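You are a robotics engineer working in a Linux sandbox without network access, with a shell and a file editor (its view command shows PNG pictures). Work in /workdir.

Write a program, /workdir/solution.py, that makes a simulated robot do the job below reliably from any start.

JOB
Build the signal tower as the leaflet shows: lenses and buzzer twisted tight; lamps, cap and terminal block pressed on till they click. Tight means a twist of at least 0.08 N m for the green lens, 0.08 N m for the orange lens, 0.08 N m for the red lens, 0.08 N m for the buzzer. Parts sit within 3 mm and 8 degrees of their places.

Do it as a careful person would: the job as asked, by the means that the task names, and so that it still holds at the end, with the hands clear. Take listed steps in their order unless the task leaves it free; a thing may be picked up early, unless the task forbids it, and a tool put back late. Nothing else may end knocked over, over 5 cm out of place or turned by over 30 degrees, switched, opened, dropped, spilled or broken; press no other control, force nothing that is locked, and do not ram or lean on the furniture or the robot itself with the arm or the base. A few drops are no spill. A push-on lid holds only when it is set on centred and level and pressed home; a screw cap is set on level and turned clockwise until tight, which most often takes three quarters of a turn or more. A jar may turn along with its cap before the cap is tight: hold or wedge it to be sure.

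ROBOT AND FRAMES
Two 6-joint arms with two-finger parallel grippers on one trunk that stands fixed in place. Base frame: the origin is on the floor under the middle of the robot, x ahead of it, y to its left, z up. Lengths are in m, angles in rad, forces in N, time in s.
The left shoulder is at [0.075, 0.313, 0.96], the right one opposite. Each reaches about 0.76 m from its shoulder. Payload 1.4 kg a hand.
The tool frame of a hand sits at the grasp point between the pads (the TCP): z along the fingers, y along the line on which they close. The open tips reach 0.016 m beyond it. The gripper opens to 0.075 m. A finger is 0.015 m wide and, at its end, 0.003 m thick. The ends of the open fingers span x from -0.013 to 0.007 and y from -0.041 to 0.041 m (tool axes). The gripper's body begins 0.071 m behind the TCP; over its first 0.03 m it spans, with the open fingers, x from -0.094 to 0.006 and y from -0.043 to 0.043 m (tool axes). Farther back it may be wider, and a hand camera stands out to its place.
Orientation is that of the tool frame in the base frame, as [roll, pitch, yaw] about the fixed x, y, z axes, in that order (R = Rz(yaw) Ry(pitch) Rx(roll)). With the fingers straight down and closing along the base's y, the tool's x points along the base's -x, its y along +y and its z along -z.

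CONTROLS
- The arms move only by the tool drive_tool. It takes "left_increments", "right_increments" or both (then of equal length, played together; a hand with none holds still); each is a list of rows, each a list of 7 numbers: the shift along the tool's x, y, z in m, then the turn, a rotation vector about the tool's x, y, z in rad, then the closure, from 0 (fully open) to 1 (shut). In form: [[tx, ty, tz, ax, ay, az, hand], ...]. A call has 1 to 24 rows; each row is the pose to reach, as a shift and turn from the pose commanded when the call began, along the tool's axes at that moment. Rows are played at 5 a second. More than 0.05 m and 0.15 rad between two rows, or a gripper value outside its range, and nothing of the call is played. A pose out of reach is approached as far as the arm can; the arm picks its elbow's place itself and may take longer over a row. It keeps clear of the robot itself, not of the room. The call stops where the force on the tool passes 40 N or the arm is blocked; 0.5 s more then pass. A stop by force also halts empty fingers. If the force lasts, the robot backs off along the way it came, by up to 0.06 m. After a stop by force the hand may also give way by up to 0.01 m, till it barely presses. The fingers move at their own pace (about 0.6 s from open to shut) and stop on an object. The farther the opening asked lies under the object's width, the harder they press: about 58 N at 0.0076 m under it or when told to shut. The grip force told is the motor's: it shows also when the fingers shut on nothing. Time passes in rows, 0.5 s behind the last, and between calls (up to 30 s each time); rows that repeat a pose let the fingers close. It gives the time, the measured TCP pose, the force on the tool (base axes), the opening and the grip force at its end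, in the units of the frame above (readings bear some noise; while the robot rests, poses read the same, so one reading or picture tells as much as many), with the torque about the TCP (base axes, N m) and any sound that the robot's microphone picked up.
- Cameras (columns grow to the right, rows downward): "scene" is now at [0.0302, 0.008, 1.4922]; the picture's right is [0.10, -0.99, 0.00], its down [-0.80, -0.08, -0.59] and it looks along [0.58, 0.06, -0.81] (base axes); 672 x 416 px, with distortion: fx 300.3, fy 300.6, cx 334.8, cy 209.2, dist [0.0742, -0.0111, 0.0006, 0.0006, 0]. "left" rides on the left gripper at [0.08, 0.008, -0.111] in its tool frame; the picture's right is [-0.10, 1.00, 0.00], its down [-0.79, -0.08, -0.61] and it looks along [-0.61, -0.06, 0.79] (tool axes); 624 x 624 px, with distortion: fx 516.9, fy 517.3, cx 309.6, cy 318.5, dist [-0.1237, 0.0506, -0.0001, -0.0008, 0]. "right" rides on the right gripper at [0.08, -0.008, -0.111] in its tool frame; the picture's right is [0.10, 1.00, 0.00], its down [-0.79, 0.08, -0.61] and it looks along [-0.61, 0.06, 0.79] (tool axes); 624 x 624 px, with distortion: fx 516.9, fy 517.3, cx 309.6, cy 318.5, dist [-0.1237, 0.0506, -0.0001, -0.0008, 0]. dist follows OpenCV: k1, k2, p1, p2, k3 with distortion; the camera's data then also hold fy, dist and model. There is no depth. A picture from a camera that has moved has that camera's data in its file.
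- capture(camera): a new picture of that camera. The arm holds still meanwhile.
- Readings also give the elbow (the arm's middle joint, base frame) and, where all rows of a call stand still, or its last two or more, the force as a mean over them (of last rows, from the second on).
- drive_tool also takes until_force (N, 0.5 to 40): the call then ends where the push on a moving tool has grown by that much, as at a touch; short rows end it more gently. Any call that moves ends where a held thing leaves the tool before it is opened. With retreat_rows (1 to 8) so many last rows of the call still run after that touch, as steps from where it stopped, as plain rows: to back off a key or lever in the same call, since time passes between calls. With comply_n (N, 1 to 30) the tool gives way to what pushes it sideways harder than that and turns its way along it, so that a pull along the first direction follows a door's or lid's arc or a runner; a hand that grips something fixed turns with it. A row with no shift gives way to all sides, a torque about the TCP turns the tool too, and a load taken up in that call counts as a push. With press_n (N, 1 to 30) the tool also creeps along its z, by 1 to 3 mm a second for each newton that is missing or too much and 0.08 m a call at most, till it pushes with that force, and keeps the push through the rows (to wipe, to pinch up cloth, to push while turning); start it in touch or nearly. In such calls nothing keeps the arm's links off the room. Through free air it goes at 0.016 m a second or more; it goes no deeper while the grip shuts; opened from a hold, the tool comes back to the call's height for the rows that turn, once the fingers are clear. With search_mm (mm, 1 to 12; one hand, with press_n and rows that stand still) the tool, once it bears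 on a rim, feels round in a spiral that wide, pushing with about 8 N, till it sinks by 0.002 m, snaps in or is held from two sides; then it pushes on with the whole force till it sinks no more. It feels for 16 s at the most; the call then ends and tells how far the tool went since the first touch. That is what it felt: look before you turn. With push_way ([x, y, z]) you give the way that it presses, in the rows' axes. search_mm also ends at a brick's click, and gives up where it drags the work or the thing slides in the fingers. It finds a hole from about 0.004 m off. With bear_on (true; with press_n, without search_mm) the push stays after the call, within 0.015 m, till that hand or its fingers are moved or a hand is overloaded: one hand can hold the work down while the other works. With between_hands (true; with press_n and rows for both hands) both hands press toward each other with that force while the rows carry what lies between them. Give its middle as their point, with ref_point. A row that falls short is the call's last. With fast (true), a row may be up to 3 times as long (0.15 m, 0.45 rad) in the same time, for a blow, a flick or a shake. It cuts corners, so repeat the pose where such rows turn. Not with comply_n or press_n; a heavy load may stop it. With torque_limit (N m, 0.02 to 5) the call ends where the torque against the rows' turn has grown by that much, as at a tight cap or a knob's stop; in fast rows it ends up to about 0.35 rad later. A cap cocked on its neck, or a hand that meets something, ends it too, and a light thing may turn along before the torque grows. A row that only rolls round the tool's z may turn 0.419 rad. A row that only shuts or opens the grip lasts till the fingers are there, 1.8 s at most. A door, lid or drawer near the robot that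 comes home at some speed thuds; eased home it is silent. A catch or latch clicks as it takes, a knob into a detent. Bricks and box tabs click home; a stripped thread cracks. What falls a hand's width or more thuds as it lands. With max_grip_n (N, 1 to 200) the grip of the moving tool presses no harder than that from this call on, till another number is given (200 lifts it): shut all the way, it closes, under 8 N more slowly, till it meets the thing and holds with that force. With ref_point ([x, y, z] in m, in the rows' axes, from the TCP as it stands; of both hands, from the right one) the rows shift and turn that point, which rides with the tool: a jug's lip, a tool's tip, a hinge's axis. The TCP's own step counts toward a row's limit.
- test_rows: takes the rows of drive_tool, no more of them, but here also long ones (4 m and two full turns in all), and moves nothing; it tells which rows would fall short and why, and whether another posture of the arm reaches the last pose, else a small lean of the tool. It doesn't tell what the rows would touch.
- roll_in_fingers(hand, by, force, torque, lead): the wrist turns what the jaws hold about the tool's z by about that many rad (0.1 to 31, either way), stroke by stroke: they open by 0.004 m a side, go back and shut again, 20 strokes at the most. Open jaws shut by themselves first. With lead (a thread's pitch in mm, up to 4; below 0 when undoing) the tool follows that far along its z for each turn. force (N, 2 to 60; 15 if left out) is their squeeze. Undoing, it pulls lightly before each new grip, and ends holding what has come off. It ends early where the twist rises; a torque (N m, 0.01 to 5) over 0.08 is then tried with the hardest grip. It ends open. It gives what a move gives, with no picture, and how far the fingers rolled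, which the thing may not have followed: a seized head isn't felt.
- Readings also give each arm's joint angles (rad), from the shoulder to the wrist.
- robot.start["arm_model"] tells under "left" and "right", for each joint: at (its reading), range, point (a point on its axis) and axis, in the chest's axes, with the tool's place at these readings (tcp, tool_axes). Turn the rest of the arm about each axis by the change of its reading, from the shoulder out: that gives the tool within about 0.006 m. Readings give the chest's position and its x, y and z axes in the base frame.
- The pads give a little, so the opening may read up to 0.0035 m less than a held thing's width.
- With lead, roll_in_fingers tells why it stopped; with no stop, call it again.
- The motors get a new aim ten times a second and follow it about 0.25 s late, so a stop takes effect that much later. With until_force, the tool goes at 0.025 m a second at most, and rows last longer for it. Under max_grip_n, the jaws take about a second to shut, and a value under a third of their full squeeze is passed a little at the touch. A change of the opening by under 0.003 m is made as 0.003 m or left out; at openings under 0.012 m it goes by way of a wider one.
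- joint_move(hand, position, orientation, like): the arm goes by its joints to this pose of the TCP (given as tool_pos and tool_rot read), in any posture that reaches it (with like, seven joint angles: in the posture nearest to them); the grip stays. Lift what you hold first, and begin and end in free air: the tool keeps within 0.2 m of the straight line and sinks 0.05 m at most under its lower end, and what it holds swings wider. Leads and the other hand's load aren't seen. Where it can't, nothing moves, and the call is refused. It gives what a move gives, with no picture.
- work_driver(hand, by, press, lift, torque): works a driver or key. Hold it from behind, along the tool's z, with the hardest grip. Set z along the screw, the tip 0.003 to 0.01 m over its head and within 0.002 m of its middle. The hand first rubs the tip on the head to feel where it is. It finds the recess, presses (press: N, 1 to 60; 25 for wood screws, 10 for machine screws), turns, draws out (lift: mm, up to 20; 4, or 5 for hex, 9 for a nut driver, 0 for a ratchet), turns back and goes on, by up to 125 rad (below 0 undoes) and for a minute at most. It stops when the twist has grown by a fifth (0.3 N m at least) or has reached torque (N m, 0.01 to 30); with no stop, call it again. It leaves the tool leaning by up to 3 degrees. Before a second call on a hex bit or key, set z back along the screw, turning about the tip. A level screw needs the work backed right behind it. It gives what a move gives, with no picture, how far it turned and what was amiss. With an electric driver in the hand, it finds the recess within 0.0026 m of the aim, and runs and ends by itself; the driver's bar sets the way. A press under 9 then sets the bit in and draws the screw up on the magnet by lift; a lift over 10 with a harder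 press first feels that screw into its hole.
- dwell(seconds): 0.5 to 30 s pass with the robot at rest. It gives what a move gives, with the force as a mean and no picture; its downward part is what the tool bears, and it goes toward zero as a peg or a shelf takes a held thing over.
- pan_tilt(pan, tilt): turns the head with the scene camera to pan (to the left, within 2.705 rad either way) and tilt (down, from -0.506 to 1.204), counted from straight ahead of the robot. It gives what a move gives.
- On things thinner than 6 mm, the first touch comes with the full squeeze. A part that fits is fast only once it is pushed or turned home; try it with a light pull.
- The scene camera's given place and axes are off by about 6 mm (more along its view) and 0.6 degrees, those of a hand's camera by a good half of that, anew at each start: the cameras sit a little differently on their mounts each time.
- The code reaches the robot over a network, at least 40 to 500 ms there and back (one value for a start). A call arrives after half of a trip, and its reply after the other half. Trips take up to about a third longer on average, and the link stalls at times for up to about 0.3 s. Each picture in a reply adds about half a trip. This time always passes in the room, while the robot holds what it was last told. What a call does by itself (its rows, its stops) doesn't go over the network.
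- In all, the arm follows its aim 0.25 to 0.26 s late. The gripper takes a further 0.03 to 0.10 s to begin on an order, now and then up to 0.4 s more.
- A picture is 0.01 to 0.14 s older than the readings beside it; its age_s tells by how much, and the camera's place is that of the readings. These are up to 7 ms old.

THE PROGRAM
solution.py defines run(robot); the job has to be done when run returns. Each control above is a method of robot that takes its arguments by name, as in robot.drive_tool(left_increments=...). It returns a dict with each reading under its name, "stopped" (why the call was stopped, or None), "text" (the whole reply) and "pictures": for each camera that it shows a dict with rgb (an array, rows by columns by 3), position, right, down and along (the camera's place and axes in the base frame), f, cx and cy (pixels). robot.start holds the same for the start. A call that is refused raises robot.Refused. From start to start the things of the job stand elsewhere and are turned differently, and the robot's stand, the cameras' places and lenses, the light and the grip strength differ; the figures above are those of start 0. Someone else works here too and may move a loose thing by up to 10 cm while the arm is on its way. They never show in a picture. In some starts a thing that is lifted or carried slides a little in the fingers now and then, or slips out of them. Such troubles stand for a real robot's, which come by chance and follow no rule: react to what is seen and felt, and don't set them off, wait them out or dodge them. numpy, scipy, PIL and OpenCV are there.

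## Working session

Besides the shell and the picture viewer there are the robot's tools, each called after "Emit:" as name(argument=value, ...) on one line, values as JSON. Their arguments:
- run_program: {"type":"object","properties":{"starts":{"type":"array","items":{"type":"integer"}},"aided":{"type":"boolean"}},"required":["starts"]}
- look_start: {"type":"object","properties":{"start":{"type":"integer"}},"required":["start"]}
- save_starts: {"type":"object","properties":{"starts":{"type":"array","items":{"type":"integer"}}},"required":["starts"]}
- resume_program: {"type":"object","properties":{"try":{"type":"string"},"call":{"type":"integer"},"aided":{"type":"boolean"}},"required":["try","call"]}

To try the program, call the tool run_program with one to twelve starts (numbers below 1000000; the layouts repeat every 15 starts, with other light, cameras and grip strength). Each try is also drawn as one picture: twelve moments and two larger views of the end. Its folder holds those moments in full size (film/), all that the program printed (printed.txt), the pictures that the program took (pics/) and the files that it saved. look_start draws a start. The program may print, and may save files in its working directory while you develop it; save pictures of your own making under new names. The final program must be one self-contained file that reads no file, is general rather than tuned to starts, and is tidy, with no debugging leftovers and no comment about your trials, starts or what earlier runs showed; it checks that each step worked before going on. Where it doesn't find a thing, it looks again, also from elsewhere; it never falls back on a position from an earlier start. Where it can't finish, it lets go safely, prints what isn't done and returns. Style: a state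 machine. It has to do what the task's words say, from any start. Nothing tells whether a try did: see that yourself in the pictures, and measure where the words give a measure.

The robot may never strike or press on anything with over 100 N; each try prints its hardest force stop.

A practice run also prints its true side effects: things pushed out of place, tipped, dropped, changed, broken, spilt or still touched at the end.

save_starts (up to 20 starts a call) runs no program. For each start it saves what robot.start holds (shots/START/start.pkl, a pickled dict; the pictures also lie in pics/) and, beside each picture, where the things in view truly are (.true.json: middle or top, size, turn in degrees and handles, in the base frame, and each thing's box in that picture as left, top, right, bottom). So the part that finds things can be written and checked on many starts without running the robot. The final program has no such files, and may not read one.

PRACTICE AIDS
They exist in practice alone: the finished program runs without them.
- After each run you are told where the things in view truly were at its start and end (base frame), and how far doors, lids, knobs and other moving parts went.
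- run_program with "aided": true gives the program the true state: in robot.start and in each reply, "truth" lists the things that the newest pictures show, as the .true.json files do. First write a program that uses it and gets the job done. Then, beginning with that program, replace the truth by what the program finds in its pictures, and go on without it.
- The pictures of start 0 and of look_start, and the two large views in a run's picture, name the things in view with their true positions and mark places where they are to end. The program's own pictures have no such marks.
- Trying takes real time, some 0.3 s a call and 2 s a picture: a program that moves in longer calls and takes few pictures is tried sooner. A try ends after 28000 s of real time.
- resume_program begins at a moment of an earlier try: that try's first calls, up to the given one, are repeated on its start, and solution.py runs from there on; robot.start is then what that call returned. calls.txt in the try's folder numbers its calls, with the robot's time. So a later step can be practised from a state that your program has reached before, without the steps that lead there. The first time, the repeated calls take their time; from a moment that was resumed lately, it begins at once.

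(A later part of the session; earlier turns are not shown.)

```bash
cd /workdir; ls; cat /tmp/bash_jobs.1000/09c83d85092b/rc 2>/dev/null; tail -30 /tmp/bash_jobs.1000/09c83d85092b/stdout; wc -l src/*.py; ps aux | grep python | head
```

```text
cal.py
crop.py
dev.txt
devlib.py
devrun.py
dv.py
ed.py
exp.py
exp10.py
exp2.py
exp3.py
exp4.py
exp5.py
exp6.py
exp7.py
exp8.py
exp9.py
fastik.py
fv.py
kin.py
lg.sh
lm.py
m1.py
m2.py
meas.py
mk.py
mont.py
pics
runs
shots
solution.py
src
start0
t1.py
t10.py
t11.py
t12.py
t13.py
t14.py
t15.py
t16.py
t17.py
t18.py
t19.py
t2.py
t20.py
t21.py
t22.py
t23.py
t24.py
t25.py
t26.py
t27.py
t28.py
t29.py
t3.py
t30.py
t31.py
t32.py
t33.py
t34.py
t35.py
t36.py
t37.py
t38.py
t39.py
t4.py
t40.py
t41.py
t42.py
t43.py
t44.py
t45.py
t46.py
t47.py
t48.py
t49.py
t5.py
t50.py
t51.py
t52.py
t53.py
t54.py
t55.py
t56.py
t57.py
t58.py
t59.py
t6.py
t60.py
t61.py
t62.py
t63.py
t64.py
t65.py
t66.py
t67.py
t68.py
t69.py
t7.py
t8.py
t9.py
tmp
vis.py
44 [  0.47   0.17 128.63] OK   ['@0 NONE'] L0.35 L0.40 L0.35 L0.70 23s
49 [   0.58    0.12 -175.11] OK   ['@0 (-28,-28) 0deg'] R0.80 R0.85 R0.85 R0.85 10s
50 [ 0.59  0.06 52.89] OK   ['@0 (-60,0) -23deg'] R0.80 R0.70 R0.70 R0.75 14s
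51 [   0.42    0.21 -101.99] OK   ['@0 NONE'] R0.50 L0.45 L0.45 R0.85 17s
52 [  0.37   0.16 168.6 ] OK   ['@0 NONE'] L0.35 R0.55 L0.50 R0.65 18s
53 [ 0.58  0.04 59.92] OK   ['@0 (-40,0) -23deg'] R0.80 R0.65 R0.70 R0.70 10s
54 [  0.48   0.05 -16.1 ] OK   ['@0 NONE'] R0.50 R0.50 L0.40 R0.60 20s
56 [  0.48   0.22 -95.18] OK   ['@0 NONE'] L0.35 L0.35 L0.35 L0.70 21s
68 [ 0.57  0.08 69.4 ] OK   ['@0 (-28,-28) 0deg', '@0 (-60,0) -23deg'] R0.80 R0.65 R0.70 R0.70 16s
69 [  0.59   0.12 114.01] OK   ['@0 (-42,-42) 0deg'] L0.50 R0.80 R0.80 R0.85 14s
71 [   0.46    0.14 -163.52] OK   ['@0 NONE'] L0.35 L0.50 L0.35 R0.75 13s
72 [  0.37   0.16 -68.24] OK   ['@0 NONE'] L0.35 R0.55 L0.40 R0.65 11s
73 [   0.6     0.06 -168.48] OK   ['@0 (-14,-14) 0deg'] L0.65 R0.85 L0.70 R0.80 5s
78 [ 0.48  0.19 25.05] OK   ['@0 NONE'] L0.35 L0.40 L0.35 L0.75 27s
81 [0.56 0.12 1.11] OK   ['@0 (-40,0) 0deg'] L0.65 R0.80 R0.85 R0.85 6s
82 [  0.5    0.18 158.07] OK   ['@0 NONE'] L0.35 L0.55 L0.35 L0.75 21s
85 [  0.41   0.23 105.51] OK   ['@0 NONE'] L0.35 L0.50 L0.45 L0.80 27s
86 [  0.41   0.15 105.71] OK   ['@0 NONE'] L0.35 L0.35 L0.35 R0.65 42s
93 [   0.43    0.17 -159.57] FAIL ['@0 NONE', '@0 NONE', '@0 NONE'] 57s
96 [ 0.55  0.1  66.57] OK   ['@0 (-28,-28) 0deg'] R0.85 R0.70 R0.70 R0.75 11s
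97 [ 0.54 -0.01 88.77] OK   ['@0 (0,0) 23deg'] L0.85 R0.60 R0.60 R0.65 6s
99 [ 0.51  0.17 24.58] OK   ['@0 NONE'] L0.40 L0.60 L0.50 R0.85 22s
101 [  0.48   0.09 152.18] OK   ['@0 NONE'] L0.45 R0.60 L0.35 R0.70 19s
104 [ 0.37  0.18 91.4 ] OK   ['@0 NONE'] R0.80 L0.40 L0.35 R0.70 17s
106 [   0.4     0.08 -130.03] OK   ['@0 NONE'] L0.50 R0.40 R0.40 R0.45 21s
120 [ 0.47  0.1  22.54] OK   ['@0 NONE'] L0.50 R0.60 L0.40 R0.70 24s
124 [  0.56   0.05 158.  ] OK   ['@0 (0,0) 23deg'] R0.70 R0.75 R0.80 R0.80 6s
128 [ 0.4   0.16 31.14] OK   ['@0 NONE'] R0.70 L0.45 L0.35 R0.70 39s
129 [  0.47   0.1  105.33] FAIL ['@0 NONE', '@0 NONE', '@0 NONE'] 55s
130 [  0.39   0.22 -15.69] OK   ['@0 NONE'] L0.35 L0.50 L0.35 R0.80 14s
   77 src/a_head.py
  142 src/b_shape.py
  260 src/c_see.py
  105 src/c_survey.py
   60 src/d_chain.py
  285 src/e_arm.py
  108 src/f_steps.py
  630 src/g_build.py
 1667 total
agent    15325  0.0  0.0   4320  2644 ?        S    04:42   0:00 grep python
```

```bash
cd /workdir; cat src/g_build.py
```

```text
# ---------------------------------------------------------------- the job

class Builder:
    """The state machine: each state is a method that returns the next one."""
    STROKE = 0.4        # how far the hand swings to either side in a twist
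    THREAD = 3.7        # how far a part is turned at the least
    TIGHT = 0.18        # the twist, in N m, that counts as tight with the joints' friction in it
    ATTEMPTS = 7        # at seating one part
    PATIENCE = 8        # setbacks allowed in one step
    GAZES = ((0.1, 1.0), (0.1, 0.94), (0.22, 1.06), (-0.02, 1.06))      # the head's pan and tilt

    def __init__(self, robot):
        self.robot = robot
        self.arms = [Arm(robot, "left"), Arm(robot, "right")]
        self.untaught = list(self.arms)
        self.steps = leaflet()
        self.done = 0                           # how many steps are finished
        self.setbacks = 0                       # in the present step
        self.tries = 0                          # at seating the present part
        self.foot = upright(UP * FOOT.top)      # pose of the top of its post
        self.stand = None                       # where the foot was first seen
        self.reviewed = np.zeros(3)             # where it stood when the arms' reach was last reckoned
        self.target = None                      # the pose to which it is to be moved
        self.waiting = {}                       # kind -> likely poses, best first
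        self.misses = []                        # (name, position) where a thing was sought in vain
        self.part = None                        # pose of the present part where it waits
        self.yaw_known = False                  # whether that pose tells how the part, or its rails, are turned
        self.plan = None
        self.held = None                        # the part's pose in the tool's frame
        self.taken = None                       # that pose when the fingers shut
        self.seated = False                     # whether the part has been set on its seat
        self.loose = None                       # its pose, if it was let go there short of home
        self.turned = 0.0                       # how far it has been twisted there
        self.pulls = 0                          # how many light pulls it has withstood there
        self.fast = False                       # whether it has clicked or is tight

    def run(self):
        state = self.start
        while state:
            try:
                state = state()
            except (Setback, self.robot.Refused) as reason:
                print(f"{self.step.kind.name}: {reason}")
                self.setbacks += 1
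                state = (self.recover if self.setbacks < self.PATIENCE else
                         self.give_up if self.setbacks < self.PATIENCE + 3 else None)
        missing = [step.kind.name for step in self.steps[self.done:]]
        print("Not done: " + ", ".join(missing) if missing else "The tower is built.")

    @property
    def step(self):
        return self.steps[min(self.done, len(self.steps) - 1)]

    @property
    def arm(self):
        return self.plan.arm

    def needed(self, kind):
        return sum(step.kind is kind for step in self.steps[self.done:])

    # -- the tower so far

    def tower(self, count=None):
        """The shape of the tower after so many steps, and the pose of its top."""
        parts = [(FOOT, FOOT.top)] + [(s.kind, s.top) for s in self.steps[1:self.done if count is None else count]]
        top = max(height for _, height in parts)
        shape = sum((kind.shape.shifted(UP * (height - top)) for kind, height in parts), Shape())
        return shape, upright([*self.foot[:2, 3], top], yaw_of(self.foot))

    def home(self):
        """The pose where the present part belongs."""
        seat = self.foot @ pose(HEADER_AT) if self.step.kind is TERMINAL else self.foot
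        return upright([*seat[:2, 3], self.step.top], yaw_of(self.foot))

    def see_tower(self, arm, view, shift=0.004, tilt=0.03):
        shape, guess = self.tower()
        fit = locate(view, shape, guess, shift, tilt)
        if fit.support < 0.55:
            self.misses.append((FOOT.name, self.foot[:3, 3].copy()))
            raise Setback("the tower isn't where it was")
        if self.step.kind is TERMINAL and self.held is not None:
            turns = [fit.place @ upright((0, 0, 0), angle) for angle in np.arange(-5, 6) * 1.5 * shift]
            fit = max((refine(view, shape + PLATE, place, place, [0.002] * 3 + [0.02] * 3) for place in turns),
                      key=lambda fit: fit.score)
        place = arm.learn(fit.place, guess[2, 3])
        self.foot = upright([*place[:2, 3], FOOT.top], yaw_of(place))

    def spot_tower(self, survey):
        shape, top = self.tower()
        shown = next((s for s in reversed(self.steps[1:self.done]) if s.kind is not JOINT), None)
        height = top[2, 3]
        spots = ((*FOOT.spots[1][:2], (height - FOOT.top) / MM + 30), shown.kind.spots[0]) if shown else FOOT.spots
        near = survey.distance_to(self.foot[:3, 3]) < (np.inf if self.stand is None else 0.15)
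        found = survey.spot(replace(FOOT, shape=shape, top=height, spots=spots), near, on_board=False)
        if not found:
            raise Setback("the foot isn't to be seen")
        self.foot[:2, 3] = found[0][1][:2, 3]
        if self.stand is None:
            self.stand = self.foot[:3, 3].copy()
        if self.done == 0:
            away = survey.distance_to(self.foot[:3, 3])
            for _, header in survey.spot(SOCKET, (away > 0.045) & (away < 0.08), on_board=False)[:1]:
                bearing = np.arctan2(*(header - self.foot)[1::-1, 3]) - np.arctan2(*HEADER_AT[1::-1])
                self.foot = upright(self.foot[:3, 3], bearing)

    # -- keeping clear

    def obstacles(self):
        """The other waiting parts, and the tower, each as a list of (top's middle, radius)."""
        parts = [(place[:3, 3], kind.width / 2) for kind, places in self.waiting.items()
                 for place in places[:self.needed(kind)] if place is not self.part]
        top = self.tower()[1][:3, 3]
        return parts, [(top, 0.0235), (top - UP * 0.011, 0.028)]

    def safe_height(self):
        return max(self.tower(self.done + self.seated)[1][2, 3], 0.803) + (0.045 if self.held is None else 0.06)

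    def go_over(self, arm, goal):
        """Takes the hand to the goal over all that stands."""
        for other in self.arms:
            if other is not arm:
                self.withdraw(other)
        arm.travel(*(nudged(place, UP * max(self.safe_height() - place[2, 3], 0)) for place in (arm.tool, goal)), goal)

    def withdraw(self, arm):
        if not arm.parked:
            arm.travel(nudged(arm.tool, UP * max(self.safe_height() - arm.tool[2, 3], 0.005)))
            arm.park()

    # -- planning a step

    def can_put(self, arm, tool, margins):
        step, (parts, tower) = self.step, self.obstacles()
        opening = step.width_for(tool, self.home()) + step.release
        return (carry(tool, FINGERTIP)[2] > SOCKET.top + 0.0015
                and hand_is_clear(tool, opening, parts if step.kind.round else parts + tower, margins[1])
                and arm.reaches_over(tool, step.clears + 0.015, margins[0]))

    def can_take(self, arm, tool, margins):
        step, (parts, tower) = self.step, self.obstacles()
        return (hand_is_clear(tool, step.width_for(tool, self.part) + 0.024, parts + tower, margins[1])
                and arm.reaches_over(tool, step.tips + 0.01, margins[0]))

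    def plans(self, arm, margins):
        """The arm's ways of holding the part that work both where it is and at its home, with their costs."""
        step, part, home = self.step, self.part, self.home()
        from_part, from_home = arm.chain.bearing(part[:3, 3]), arm.chain.bearing(home[:3, 3])
        groups = [(from_part + SWINGS, from_home + SWINGS, 0.0)]
        if self.yaw_known and step.kind is TERMINAL:
            groups = [(headings(part, [side], from_part), headings(home, [side], from_home), penalty)
                      for side, penalty in ((np.pi / 2, 0.0), (0, 0.15))]
        elif self.yaw_known:
            groups = [(headings(part, (np.pi / 2, 0, 0.3, -0.3, 0.6, -0.6), from_part), from_home + SWINGS, 0.0)]
        for takes, puts, penalty in groups:
            for pitch in PITCHES:
                put = first(h for h in puts if self.can_put(arm, step.grasp(home, h, pitch), margins))
                take = None if put is None else first(
                    h for h in takes if self.can_take(arm, step.grasp(part, h, pitch), margins))
                if take is not None:
                    swing = abs(take - from_part) + abs(put - from_home) + abs(from_part)
                    yield pitch + penalty + 0.2 * swing, Plan(arm, pitch, take, put)
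                    break

    def make_plan(self, choices=MARGINS):
        """Chooses the arm and the hold, with the widest margins that allow one; tells whether there is one."""
        for margins in choices:
            plans = [plan for arm in self.arms for plan in self.plans(arm, margins)]
            if plans:
                self.plan = min(plans, key=lambda item: item[0])[1]
                return True
        return False

    def all_in_reach(self, margin):
        """Whether, for each part that is left, one arm reaches both it and its place."""
        def carries(step, place):
            tops = np.r_[self.foot[:2, 3], step.top], place[:3, 3]
            return any(all(arm.reaches_over(step.grasp(pose(top), arm.chain.bearing(top), pitch),
                                            step.clears + 0.015, margin) for top in tops)
                       for pitch in PITCHES[::-2] for arm in self.arms)

        return all(carries(step, place) for step in reversed(self.steps[self.done:])
                   for place in self.waiting[step.kind][:self.needed(step.kind)])

    def find_put(self):
        """Chooses the heading at the tower for the part as it is held; tells whether there is one."""
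        bearing = self.arm.chain.bearing(self.home()[:3, 3])
        choices = bearing + SWINGS if self.step.kind.round else self.plan.put + np.array([0, np.pi])
        for margins, self.plan.put in itertools.product((*MARGINS, (-0.004, -0.002)), choices):
            if self.can_put(self.arm, self.tool_for(0), margins):
                return True
        return False

    def part_grasp(self):
        return self.step.grasp(self.part, self.plan.take, self.plan.pitch)

    def tool_for(self, height):
        """The tool's pose that holds the part upright at this height over its home."""
        home = self.home()
        goal = nudged(home, UP * height) @ inverse(self.held)
        swing = wrap(self.plan.put - heading_of(goal))
        return swung(goal, home[:3, 3], swing if self.step.kind.round else np.pi * round(swing / np.pi))

    def height(self):
        """How far the held part is above its home."""
        return (self.arm.tool @ self.held)[2, 3] - self.step.top

    # -- seeing the part

    def see_part(self, view, shift, tilt, spin=0.0):
        kind, arm = self.step.kind, self.arm
        fit = locate(view.only(kind.colour), kind.shape, self.part, shift, tilt, spin)
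        doubt = 8 * max(arm.height_doubt(arm.tool) - 0.0015, 0) + 0.004 * max(self.setbacks - 1, 0)
        level = kind.level_near(fit.place[2, 3], doubt)
        if fit.support < 0.55 or abs(fit.place[2, 3] - level) > 0.01 + doubt:
            raise Setback("it isn't where it was")
        self.part[:] = fit.place
        if tilt_between(fit.place[:3, 2], UP) < 0.08 or kind.width < 0.05:
            place = arm.learn(fit.place, level, 0.01 if kind.width > 0.05 else 0.03)
            self.part[:] = upright(place[:3, 3], yaw_of(place))
        view.covers.append((kind.shape, fit.place))
        return fit.place

    def see_held(self, view):
        kind, tool = self.step.kind, self.arm.tool
        shape, part = kind.shape + TONGUE if kind is TERMINAL else kind.shape, view.only(kind.colour)
        best = Fit(None, 0.0, 0.45, 0)
        for shift, tilt in ((0.003, 0.04), (0.016, 0.3 if kind.round else 0.06)):      # it may have slid in the fingers
            fit = locate(part, shape, tool @ self.held, shift, tilt, 0.0 if kind.round else 0.04)
            held = inverse(tool) @ fit.place
            likely = abs(held[1, 3]) < 0.003 and (kind.round or tilt_between(held[:3, 2], self.taken[:3, 2]) < 0.1)
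            if likely and fit.support > best.support and fit.merit > 1.15 * best.merit:
                best = fit
        self.held = self.taken if best.place is None else inverse(tool) @ best.place
        if best.place is None and (self.setbacks < 2 or not self.holds()):
            raise Setback("it doesn't show in the fingers")
        view.covers.append((shape, tool @ self.held))

    # -- states

    def start(self):
        for arm in self.arms:
            arm.park()
            arm.set_opening(arm.WIDEST)
        return self.survey

    def survey(self):
        """Finds the tower and the parts that wait, from the head."""
        pan, tilt = self.GAZES[self.setbacks % len(self.GAZES)]
        self.robot.pan_tilt(pan=pan, tilt=tilt)
        survey = Survey(self.robot.capture(camera="scene")["pictures"]["scene"], self.misses)
        self.spot_tower(survey)
        if self.held is not None:
            return self.bring
        survey.rule_out(*self.tower())
        survey.rule_out(HEADER + BLOCK.shifted(UP * 0.018), self.foot @ pose(HEADER_AT))
        free = ramp(survey.distance_to(self.foot[:3, 3]), 0.04, 0.1)
        self.waiting = {}
        for kind in (*LENSES.values(), *LAMPS.values(), TERMINAL, LID, SOUNDER, JOINT):
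            if self.needed(kind):
                self.waiting[kind] = [place for _, place in survey.spot(kind, free)]
                for place in self.waiting[kind][:self.needed(kind)]:
                    survey.rule_out(kind.shape, place)
                    free *= survey.distance_to(place[:3, 3]) > 0.03
        return self.calibrate if self.untaught else self.choose

    def calibrate(self):
        """Each arm looks at the foot from several sides, and so learns its own errors."""
        arm = self.untaught[0]
        arm.expect(self.foot[:3, 3], 0.008 if arm is self.arms[0] else 0.003)
        bearing = arm.chain.bearing(self.foot[:3, 3])
        mounted = False
        for swing, rise, shift, tilt in ((0, 0.055, 0.04, 0.17), (0.45, 0.025, 0.03, 0.12),
                                         (-0.45, 0.025, 0.03, 0.12), (0, 0.02, 0.015, 0.06)):
            arm.travel(backed(grasp_pose(self.foot[:3, 3], 0, bearing + swing, 0.5), rise, 0.8 * rise))
            mounted = mounted or arm.find_fingers()
            self.see_tower(arm, arm.look(), shift, tilt)
        self.withdraw(self.untaught.pop(0))
        return self.calibrate if self.untaught else self.choose

    def choose(self):
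        """Chooses the part, the arm and the way of holding it for the present step."""
< truncated lines 284-317 >
..., turned=0.0):
            heading = arm.chain.bearing(self.target[:3, 3]) + swing - angle / 2 + turned
            return grasp_pose(foot[:3, 3], 0.026, heading, pitch)

        for pitch, swing, arm in itertools.product(PITCHES, SWINGS, self.arms):
            if hand_is_clear(hold(self.foot), 0.072, posts, 0.002) and all(
                    arm.reaches_over(tool, rise, 0.02)
                    for tool in (hold(self.foot), hold(self.target), hold(self.target, angle))):
                break
        else:
            raise Setback("the foot is out of reach")
        arm.expect(self.foot[:3, 3], 0.01)
        arm.set_opening(arm.WIDEST)
        for spare, shift in ((0.02, 0.03), (0.0, 0.006)):
            self.go_over(arm, backed(hold(self.foot), rise + spare, 0.015 + spare))
            self.see_tower(arm, arm.look(), shift, 0.06)
        arm.travel(backed(hold(self.foot), rise - 0.015))
        arm.settle(hold(self.foot), 1.5 * MM, 2 * MM)
        arm.grip(40)
        if not arm.drag(hold(self.target), FOOT.width):
            raise Setback("the foot doesn't come along")
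        arm.move(*(hold(self.target, turned) for turned in np.linspace(0, angle, 7)), force=4 * UP, pace=0.4)
        self.foot = self.target
        raise Setback("the foot had to be moved")

    def approach(self):
        """Finds the part with the hand's camera, if need be from farther off and from another side."""
        step, arm, spot = self.step, self.arm, self.part[:3, 3].copy()
        arm.expect(spot, 0.01)
        self.misses.append((step.kind.name, spot))
        spare = step.tips + 3 * arm.height_doubt(self.part_grasp())
        for swing, rise, shift, tilt in ((0.0, 0.027, 0.035, 0.08), (0.25, 0.052, 0.045, 0.25)):
            self.go_over(arm, swung(backed(self.part_grasp(), spare + rise, 0.008 + rise), spot, swing))
            view = arm.look()
            with suppress(Setback):
                place = self.see_part(view, shift, tilt, 0.0 if step.kind.round else np.pi / 2)
                break
        else:
            raise Setback("it isn't where it was")
        self.misses.pop()
        if step.kind is JOINT:
            rails = locate(view, RAILS, place, 0.004, 0.02, np.pi / 2)
            self.part[:] = self.part @ upright((0, 0, 0), yaw_of(rails.place) - yaw_of(self.part))
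        self.yaw_known = step.kind in (JOINT, TERMINAL)
        if self.yaw_known or np.linalg.norm(self.part[:3, 3] - spot) > 0.015:
            if not self.make_plan():
                return self.make_room
            self.arm.expect(self.part[:3, 3], 0.003)
            self.go_over(self.arm, backed(self.part_grasp(), step.tips + 0.02, 0.02))
            self.see_part(self.arm.look(), 0.015, 0.05, 0.0 if step.kind.round else 0.1)
        return self.take

    def take(self):
        """Grips the part and lifts it."""
        step, arm = self.step, self.arm
        arm.set_opening(step.width_for(self.part_grasp(), self.part) + 0.024)
        arm.travel(backed(self.part_grasp(), step.tips + 0.006))
        self.see_part(arm.look(), 0.005, 0.03, 0.0 if step.kind.round else 0.05)
        arm.settle(self.part_grasp(), 1.0 * MM, 1.0 * MM)
        self.take_hold(self.part)
        arm.move(backed(arm.tool, 0.025), pace=0.5)
        return self.bring

    def take_hold(self, place):
        self.arm.grip(self.step.grip)
        self.held = self.taken = inverse(self.arm.tool) @ place
        if not self.holds():
            raise Setback("the fingers didn't shut on it")

    def holds(self):
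        """Whether the fingers stand as far apart as the part is wide."""
        return abs(self.arm.opening + 0.001 - self.step.width_for(np.eye(4), self.held)) < 0.003

    def bring(self):
        """Carries the part over its place."""
        step, arm = self.step, self.arm
        if not self.find_put():
            return self.put_back
        self.go_over(arm, self.tool_for(step.clears + 0.018))
        arm.expect(self.foot[:3, 3], 0.004)
        view = arm.look()
        self.see_held(view)
        self.see_tower(arm, view, 0.02, 0.05)
        if not self.find_put():
            return self.put_back
        arm.settle(self.tool_for(step.clears + 0.006), 1.5 * MM, 3 * MM)
        return self.line_up

    def line_up(self):
        """Holds the part just over its seat, till the picture shows them in line."""
        step, arm = self.step, self.arm
        for _ in range(5):
            arm.settle(self.tool_for(step.meets + 0.003))
            view = arm.look()
            self.see_held(view)
            self.see_tower(arm, view)
            miss = difference(self.tool_for(step.meets) @ self.held, arm.tool @ self.held)
            if np.hypot(*miss[:2]) < 0.8 * MM and np.linalg.norm(miss[3:]) < 0.025:
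                break
        return self.seat

    def seat(self):
        """Lowers the part into its seat and feels whether it goes in."""
        step, arm = self.step, self.arm
        self.seated, arm.heard = True, ""
        arm.move(self.tool_for(step.meets - 0.004), pace=0.3, least=5)
        arm.move(self.tool_for(self.height() - 0.002), force=-3 * UP, least=4)
        self.work_in(self.tool_for(self.height()))
        if self.height() > step.meets - 0.003 and not self.feel_for_seat():
            return self.back_off
        self.work_in(pose(arm.tool[:3, 3], self.tool_for(0)[:3, :3]))
        if step.way == "press":
            return self.press
        if self.height() > step.meets - 0.002:
            return self.back_off
        return self.twist if step.way == "twist" else self.release

    def work_in(self, tool):
        """Rocks the block about this pose if it stands on its header or sticks in its mouth."""
        if self.step.kind is TERMINAL and self.height() > 0.0025:
            self.arm.rock(nudged(tool, -UP * 0.001), (tool @ self.held)[:3, 3])

    def feel_for_seat(self):
        """Slides the part to the middle, and if need be to either side; tells whether it may be in."""
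        arm, middle = self.arm, self.tool_for(self.height())
        floor = middle[2, 3] - 1.3 * MM
        if np.linalg.norm((middle - arm.tool)[:2, 3]) > 1.2 * MM:
            arm.slide(middle, floor)
        if self.step.kind.round and self.tries < 2:
            return True
        way = turn(UP * (self.plan.put + (0, 0, np.pi / 2, 0.5, -0.5)[self.tries % 5]))[:, 0]
        slid = [arm.slide(nudged(middle, way * reach), floor) for reach in (-0.007, 0.006)]
        return not all(slid) or arm.tool[2, 3] < floor

    def press(self):
        """Pushes the part home, harder each time as long as it is nearly there."""
        for force in range(min(19 + 6 * (self.tries + self.pulls), 31), 32, 6):
            self.fast = self.arm.push(self.tool_for(0.002), force)
            if self.fast or self.height() > 0.0035:
                break
        return self.release if self.fast else self.back_off

    def back_off(self):
        """Pulls lightly on a part that didn't seem to go in."""
        step, arm = self.step, self.arm
        arm.relax()
        arm.move(self.tool_for(step.meets + 0.008), pace=0.5, least=5)
        view = arm.look()
        self.see_held(view)
        self.see_tower(arm, view)
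        if step.way == "twist" and self.height() < 0.003:
            return self.twist
        if step.way == "press" and self.height() < 0.003:      # home without a click, or wedged just short of it
            self.pulls += 1
            self.fast = self.pulls > 2
            return self.release if self.fast else self.press
        self.seated, self.turned = False, 0.0
        return self.try_again(self.bring)

    def try_again(self, state):
        self.tries, self.fast = self.tries + 1, False
        print(f"{self.step.kind.name}: it isn't home")
        return state if self.tries < self.ATTEMPTS else self.give_up

    def twist(self):
        """Turns the part clockwise, stroke by stroke, with a grip so light that it slides once it is tight."""
        arm, home = self.arm, self.home()
        centre, middle = home[:3, 3], self.step.grasp(home, self.plan.put, self.plan.pitch)
        widest = next((angle for angle in self.STROKE * np.array([1, 0.75, 0.5]) if all(
            arm.can_reach(swung(middle, centre, end), 0.5) for end in (angle, -angle))), 0.3 * self.STROKE)
        self.held = inverse(middle) @ home
        stroke, grip, firm = 0.0, 8, 0
        while self.turned < 4 * np.pi:
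            running = self.turned + 2 * widest < self.THREAD - 0.2
            before, stroke = stroke, widest if running else min(widest, 0.17)
            arm.set_opening(0.072)
            arm.move(*(swung(middle, centre, angle) for angle in np.linspace(-before, stroke, 7)))
            if np.linalg.norm(difference(swung(middle, centre, stroke), arm.tool)[:2]) > 0.003:
                arm.settle(swung(middle, centre, stroke), 2 * MM, 4 * MM, tries=2)
            arm.grip(grip if running else grip + 2)
            arm.move(*(swung(middle, centre, angle) for angle in np.linspace(stroke, -stroke, 7)),
                     force=-3 * UP * running, pace=0.7, least=7)
            self.turned += 2 * stroke
            firm = firm + 1 if arm.twist > self.TIGHT else 0
            arm.relax()
            if self.turned > self.THREAD and firm >= 2:
                self.fast = True
                return self.release
            if self.turned > self.THREAD and not firm:
                grip = min(grip + 1.5, 15)
        self.turned = 0.0
        raise Setback("it doesn't get tight")

    def release(self):
        self.let_go()
        return self.check

    def let_go(self):
        arm = self.arm
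        arm.relax()
        arm.set_opening(arm.opening + self.step.release)
        self.held = None
        way = backed(arm.tool, self.step.tips + 0.004), backed(arm.tool, self.step.tips + 0.015, 0.015)
        arm.move(*(goal if arm.can_reach(goal, 0.3) else arm.eased(goal) for goal in way), pace=0.5)

    def check(self):
        """Looks whether the part sits where it belongs."""
        step, view, home = self.step, self.arm.look(), self.home()
        if step.kind is JOINT:
            shape, top = self.tower(self.done + 1)
            offset = locate(view, shape, top, 0.006, 0.04).place @ inverse(top)
            view.covers.append((self.tower()[0], offset @ self.tower()[1]))
            home = offset @ home
            fit = refine(view, RING, home, home, [0.001] * 3 + [0.02] * 3)
        elif step.kind is TERMINAL:
            view.covers.append((POST, self.foot))
            fit = locate(view.only(step.kind.colour), BLOCK + HEADER.shifted(-UP * 0.018), home, 0.008, 0.05, 0.05)
        else:
            fit = locate(view.only(step.kind.colour), step.kind.shape, home, 0.008, 0.05)
        miss = difference(fit.place, home)
        doubt = 0.003 if step.kind.round else 0.005      # the block is too small to judge its distance well
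        sits = fit.support > 0.6 and abs(miss[2]) < doubt and np.hypot(*miss[3:5]) < 0.1
        if sits and (self.fast or step.way == "lay"):
            self.waiting[step.kind] = [place for place in self.waiting[step.kind] if place is not self.part]
            self.done += 1
            self.setbacks, self.tries, self.pulls, self.turned = 0, 0, 0, 0.0
            self.seated, self.fast, self.misses = False, False, []
            return self.choose if self.done < len(self.steps) else self.finish
        if not sits:
            fit = locate(view.only(step.kind.colour), step.kind.shape, nudged(home, UP * 0.005), 0.012, 0.35)
        if fit.support < 0.58 or fit.place[2, 3] < home[2, 3] - doubt:
            self.seated, self.fast, self.turned = False, False, 0.0
            raise Setback("it isn't on the tower")
        self.loose = fit.place
        hangs = step.kind is JOINT and np.linalg.norm((fit.place - home)[:2, 3]) < 0.006
        return self.try_again(self.tamp if hangs else self.regrip)

    def tamp(self):
        """Pushes down a ring that hangs on the neck, with a fingertip at either side."""
        arm, touch = self.arm, grasp_pose(self.home()[:3, 3], 0, self.plan.put, self.plan.pitch)
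        arm.set_opening(0.051)
        arm.settle(backed(touch, 0.018))
        arm.move(touch, force=-2 * UP, pace=0.3, least=8)
        self.let_go()
        return self.check

    def regrip(self):
        """Takes hold again of a part that lies on its seat but isn't home."""
        step, arm = self.step, self.arm
        place = upright(self.loose[:3, 3], yaw_of(self.home()))
        grasp = step.grasp(place, self.plan.put, self.plan.pitch)
        arm.set_opening(step.width_for(grasp, place) + step.release)
        arm.settle(backed(grasp, step.tips + 0.004))
        arm.settle(grasp, 1.0 * MM, 1.5 * MM, tries=2)
        self.take_hold(place)
        return self.twist if step.way == "twist" and self.height() < 0.0035 else self.back_off

    def finish(self):
        for arm in self.arms:
            if arm.closure == 1:
                arm.relax()
                arm.set_opening(arm.WIDEST)
            self.withdraw(arm)

    def put_back(self):
        """Sets the held part down where it was taken."""
        self.set_down()
        raise Setback("its place is out of reach as it is held")

    def set_down(self):
        arm = self.arm
        goal = self.part @ inverse(self.held)
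        swing = wrap(self.plan.take - heading_of(goal))
        goal = swung(goal, self.part[:3, 3], swing if self.step.kind.round else 0.0)
        if not arm.can_reach(goal, 0.35):
            goal = arm.eased(goal)
        self.go_over(arm, backed(goal, 0.02))
        arm.settle(backed(goal, 0.011))
        arm.move(goal, force=-2 * UP, pace=0.3, least=5)
        self.seated = False
        self.let_go()

    def recover(self):
        """Sorts out where the part is after a setback, and looks anew."""
        if self.held is not None and not self.holds():
            self.held = None
            self.arm.set_opening(Arm.WIDEST)
            if not self.seated and np.linalg.norm((self.arm.tool - self.home())[:2, 3]) < 0.06:
                return self.look_on_tower
        if self.seated:
            return self.release if self.held is None or self.fast else self.back_off
        if self.held is None:
            self.finish()
        else:
            self.go_over(self.arm, self.arm.aside(self.safe_height()))
        return self.survey

    def look_on_tower(self):
        """Takes the hand to where it sees whether a part that slipped out has dropped onto its seat."""
        step, self.seated = self.step, True
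        grasp = step.grasp(self.home(), self.plan.put, self.plan.pitch)
        self.go_over(self.arm, backed(grasp, step.tips + step.meets + 0.015, 0.015))
        return self.check

    def give_up(self):
        if self.held is not None and self.seated:
            self.let_go()
        elif self.held is not None:
            self.set_down()
        return self.finish


def run(robot):
    Builder(robot).run()
```

```bash
cd /workdir; kill -- -$(cat /tmp/bash_jobs.1000/09c83d85092b/pid); sed -n 280,330p src/g_build.py; cat src/f_steps.py; cat src/d_chain.py
```

```text
        return self.calibrate if self.untaught else self.choose

    def choose(self):
        """Chooses the part, the arm and the way of holding it for the present step."""
        kind, self.yaw_known = self.step.kind, False
        places = sorted(self.waiting[kind][:self.needed(kind)],
                        key=lambda place: np.linalg.norm((place - self.foot)[:2, 3]))
        if not places:
            raise Setback("it isn't to be seen")
        for self.part in places:
            if self.make_plan():
                break
        else:
            return self.make_room
        if np.linalg.norm(self.reviewed - self.foot[:3, 3]) > 0.02:
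            self.reviewed = self.foot[:3, 3].copy()
            if not self.all_in_reach(0.008):
                return self.make_room
        return self.approach

    def make_room(self):
        """Seeks a pose for the foot, near to where it first stood, at which all is within reach."""
        foot = self.foot
        for shift, angle in FOOT_MOVES:
            self.foot = self.target = upright(self.stand + shift, yaw_of(foot) + angle)
            if (self.step.kind is TERMINAL or not angle) and self.make_plan(MARGINS[:1]) and self.all_in_reach(0.02):
                self.foot = foot
                return self.move_foot
        self.foot = foot
        raise Setback("not all is within the arms' reach")

    def move_foot(self):
        """Takes the foot by its post, and draws and turns it on the bench."""
        posts = [*itertools.chain(*self.obstacles()), (carry(self.foot, HEADER_AT + UP * 0.018), 0.019)]
        rise = self.tower()[1][2, 3] - FOOT.top + 0.05
        angle = wrap(yaw_of(self.target) - yaw_of(self.foot))

        def hold(foot, turned=0.0):
            heading = arm.chain.bearing(self.target[:3, 3]) + swing - angle / 2 + turned
            return grasp_pose(foot[:3, 3], 0.026, heading, pitch)

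        for pitch, swing, arm in itertools.product(PITCHES, SWINGS, self.arms):
            if hand_is_clear(hold(self.foot), 0.072, posts, 0.002) and all(
                    arm.reaches_over(tool, rise, 0.02)
                    for tool in (hold(self.foot), hold(self.target), hold(self.target, angle))):
                break
        else:
            raise Setback("the foot is out of reach")
        arm.expect(self.foot[:3, 3], 0.01)
        arm.set_opening(arm.WIDEST)
        for spare, shift in ((0.02, 0.03), (0.0, 0.006)):


# ---------------------------------------------------------------- the leaflet

@dataclass(frozen=True)
class Step:
    kind: Kind
    way: str           # "lay", "press" or "twist"
    top: float         # height of the part's top when it is home
    tips: float        # how far under its top the fingertips take it
    meets: float       # how far above home it enters its seat
    clears: float      # how far above home it passes over all else

    @property
    def grip(self):
        """How hard the fingers hold it."""
        return 55 if self.kind is TERMINAL else 15 if self.kind is JOINT else 30

    @property
    def release(self):
        """How much wider the fingers open to let it go."""
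        return 0.02 if self.kind.round else 0.009

    def grasp(self, place, heading, pitch):
        """The tool's pose that takes the part at this place, with the fingertips just off the floor at the lowest."""
        top = place[:3, 3]
        floor = next((z for z in FLOORS if z < top[2] - 0.002), FLOORS[-1])
        tool = grasp_pose(top, min(self.tips, max(top[2] - floor - 0.0007, 0.004)), heading, pitch)
        return backed(tool, 0.0, 0.0048 - 0.007 * pitch) if self.kind is JOINT else tool      # between its rails

    def width_for(self, tool, place):
        """How wide the part at this place is between the fingers of this tool."""
        return self.kind.width if self.kind.round or abs(tool[:3, 1] @ place[:3, 0]) > 0.7 else 0.014


def leaflet():
    steps = [Step(TERMINAL, "press", SOCKET.top + 0.018, 0.012, 0.008, 0.037)]
    neck = FOOT.top
    for colour in COLOURS:
        steps += [Step(JOINT, "lay", neck - 0.006, 0.010, 0.011, 0.011),
                  Step(LAMPS[colour], "press", neck + 0.037, 0.028, 0.009, 0.009),
                  Step(LENSES[colour], "twist", neck + 0.037, 0.034, 0.006, 0.043)]
        neck += 0.037
    return steps + [Step(JOINT, "lay", neck - 0.006, 0.010, 0.011, 0.011),
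                    Step(SOUNDER, "twist", neck + 0.026, 0.026, 0.006, 0.006),
                    Step(LID, "press", neck + 0.034, 0.011, 0.006, 0.006)]


PITCHES = np.arange(0.35, 0.9, 0.05)      # how far the fingers may lean outward
SWINGS = np.array([0, 0.25, -0.25, 0.5, -0.5])      # headings to try, from the arm's bearing
MARGINS = ((0.025, 0.004), (0.008, 0.004), (0.006, 0.001))      # spare reach and clearance, best first
# Shifts and turns of the foot that may bring a part's place within reach, the least first.
FOOT_MOVES = sorted(((reach * turn(UP * way)[:, 0], angle) for reach in (0.0, 0.02, 0.04, 0.06)
                     for way in np.pi / 4 * np.array([4, 0, 5, 3, 7, 1] if reach else [0])
                     for angle in (0.0, 0.4, -0.4, 0.8, -0.8)),
                    key=lambda move: np.hypot(np.linalg.norm(move[0]) / 0.045, move[1] / 0.5))
FINGERTIP = np.array([6.0, 0.0, 16.6]) * MM
# Balls round the camera and the gripper's body, as (x, y, z, radius) in the tool's frame.
BODY = np.array([(86, 0, -119, 23), (45, 0, -125, 20), (-20, 25, -85, 30), (-20, -25, -85, 30),
                 (-70, 25, -90, 30), (-70, -25, -90, 30), (-44, 0, -140, 42), (-44, 0, -210, 48)]) * MM


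def grasp_pose(top, tips, heading, pitch):
    """The tool's pose that takes a part, given the middle of its top."""
    axes = tool_axes(heading, pitch)
    return pose(top - UP * tips - axes @ FINGERTIP - turn(UP * heading)[:, 0] * 0.002, axes)


def first(choices):
    return next(choices, None)


def heading_of(tool):
    return float(np.arctan2(-tool[0, 1], tool[1, 1]))


def headings(place, angles, bearing):
    """The headings at these angles to a thing, from either end, nearest to the bearing first."""
    swings = [wrap(yaw_of(place) + angle - bearing, np.pi) for angle in angles]
    return [bearing + swing for swing in sorted(swings, key=abs)]


def backed(tool, rise, back=0.0):
    """The tool's pose raised, and drawn back against its heading."""
    return nudged(tool, UP * rise - turn(UP * heading_of(tool))[:, 0] * back)


def swung(tool, centre, angle):
    """The tool's pose turned about the upright through a point."""
    return upright(centre, angle) @ pose(-centre) @ tool


def hand_is_clear(tool, opening, posts, gap):
    """Whether the hand stays off the boards and off things given as (top's middle, radius)."""
    finger = np.linspace(FINGER_SOLID, FINGER_SOLID[:, None], 8).reshape(-1, 3) + [0, opening / 2, 0]
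    centres = carry(tool, np.vstack([BODY[:, :3], finger, finger * [1, -1, 1]]))
    radii = np.r_[BODY[:, 3], np.zeros(2 * len(finger))] + gap
    return bool((centres[:, 2] - radii > BOARD_TOP)[:len(BODY)].all()) and all(
        (np.hypot(np.maximum(np.linalg.norm(centres[:, :2] - top[:2], axis=1) - radius, 0),
                  np.maximum(centres[:, 2] - top[2], 0)) > radii).all() for top, radius in posts)


@dataclass
class Plan:
    arm: Arm
    pitch: float
    take: float        # headings, where the part is taken and where it is put
    put: float

# ---------------------------------------------------------------- the arms

class Chain:
    """The six joints of one arm, as the robot's own model gives them."""
    MIDDLE = np.array([0.0, 0.7, 1.5, 0.94, 1.57, 0.0])      # ahead, with the fingers straight down

    def __init__(self, start, side):
        model = start["arm_model"][side]
        chest = pose(start["chest position"], np.transpose(start["chest axes"]))
        self.joints = joints = [i for i, (low, high) in enumerate(model["range"]) if high > low]
        self.rest = np.array(model["at"])[joints]
        self.low, self.high = np.array(model["range"])[joints].T
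        self.points = carry(chest, np.array(model["point"])[joints])
        self.axes = unit(np.array(model["axis"])[joints] @ chest[:3, :3].T)
        self.tool = chest @ pose(model["tcp"], Rotation.from_matrix(np.transpose(model["tool_axes"])).as_matrix())
        base, shoulder, elbow, bend, side, roll = self.points
        wrist = roll + self.axes[5] * ((side - roll) @ self.axes[5])      # where the last two axes meet
        self.wrist = carry(inverse(self.tool), wrist)
        self.lengths = np.linalg.norm([(shoulder - base) * [1, 1, 0], elbow - shoulder, bend - elbow, wrist - bend],
                                      axis=1)

    def frames(self, angles):
        """The tool's pose, and how fast each joint shifts and turns it."""
        moved, points, axes = np.eye(4), [], []
        for point, axis, angle in zip(self.points, self.axes, angles - self.rest):
            points.append(carry(moved, point))
            axes.append(moved[:3, :3] @ axis)
            swing = turn(axis * angle)
            moved = moved @ pose(point - swing @ point, swing)
        tool = moved @ self.tool
        return tool, np.hstack([np.cross(axes, tool[:3, 3] - points), axes]).T

    def place(self, angles):
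        return self.frames(angles)[0]

    def overreach(self, goal):
        """By how much the stretched arm falls short of a pose."""
        wrist = carry(goal, self.wrist) - [*self.points[0, :2], self.points[1, 2]]
        plane = np.array([unit(wrist * [1, 1, 0]), UP])
        span = plane @ wrist - [self.lengths[0], 0] - self.lengths[3] * unit(plane @ goal[:3, 2])
        return np.linalg.norm(span) - self.lengths[1:3].sum()

    def solve(self, goal, near=None):
        """The joint angles for a pose, or None where it is out of reach."""
        if self.overreach(goal) > 0.002:
            return None
        angles = self.MIDDLE if near is None else near
        for _ in range(25):
            tool, rates = self.frames(angles)
            miss = difference(goal, tool)
            if np.abs(miss).max() < 1e-6:
                return angles
            step = rates.T @ np.linalg.solve(rates @ rates.T + 1e-6 * np.eye(6), miss)
            angles = np.clip(angles + step * min(1.0, 0.5 / np.abs(step).max()), self.low, self.high)
        return None

    def bearing(self, point):
        """The heading from the arm's base to a point."""
        return float(np.arctan2(*(point[:2] - self.points[0, :2])[::-1]))
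```

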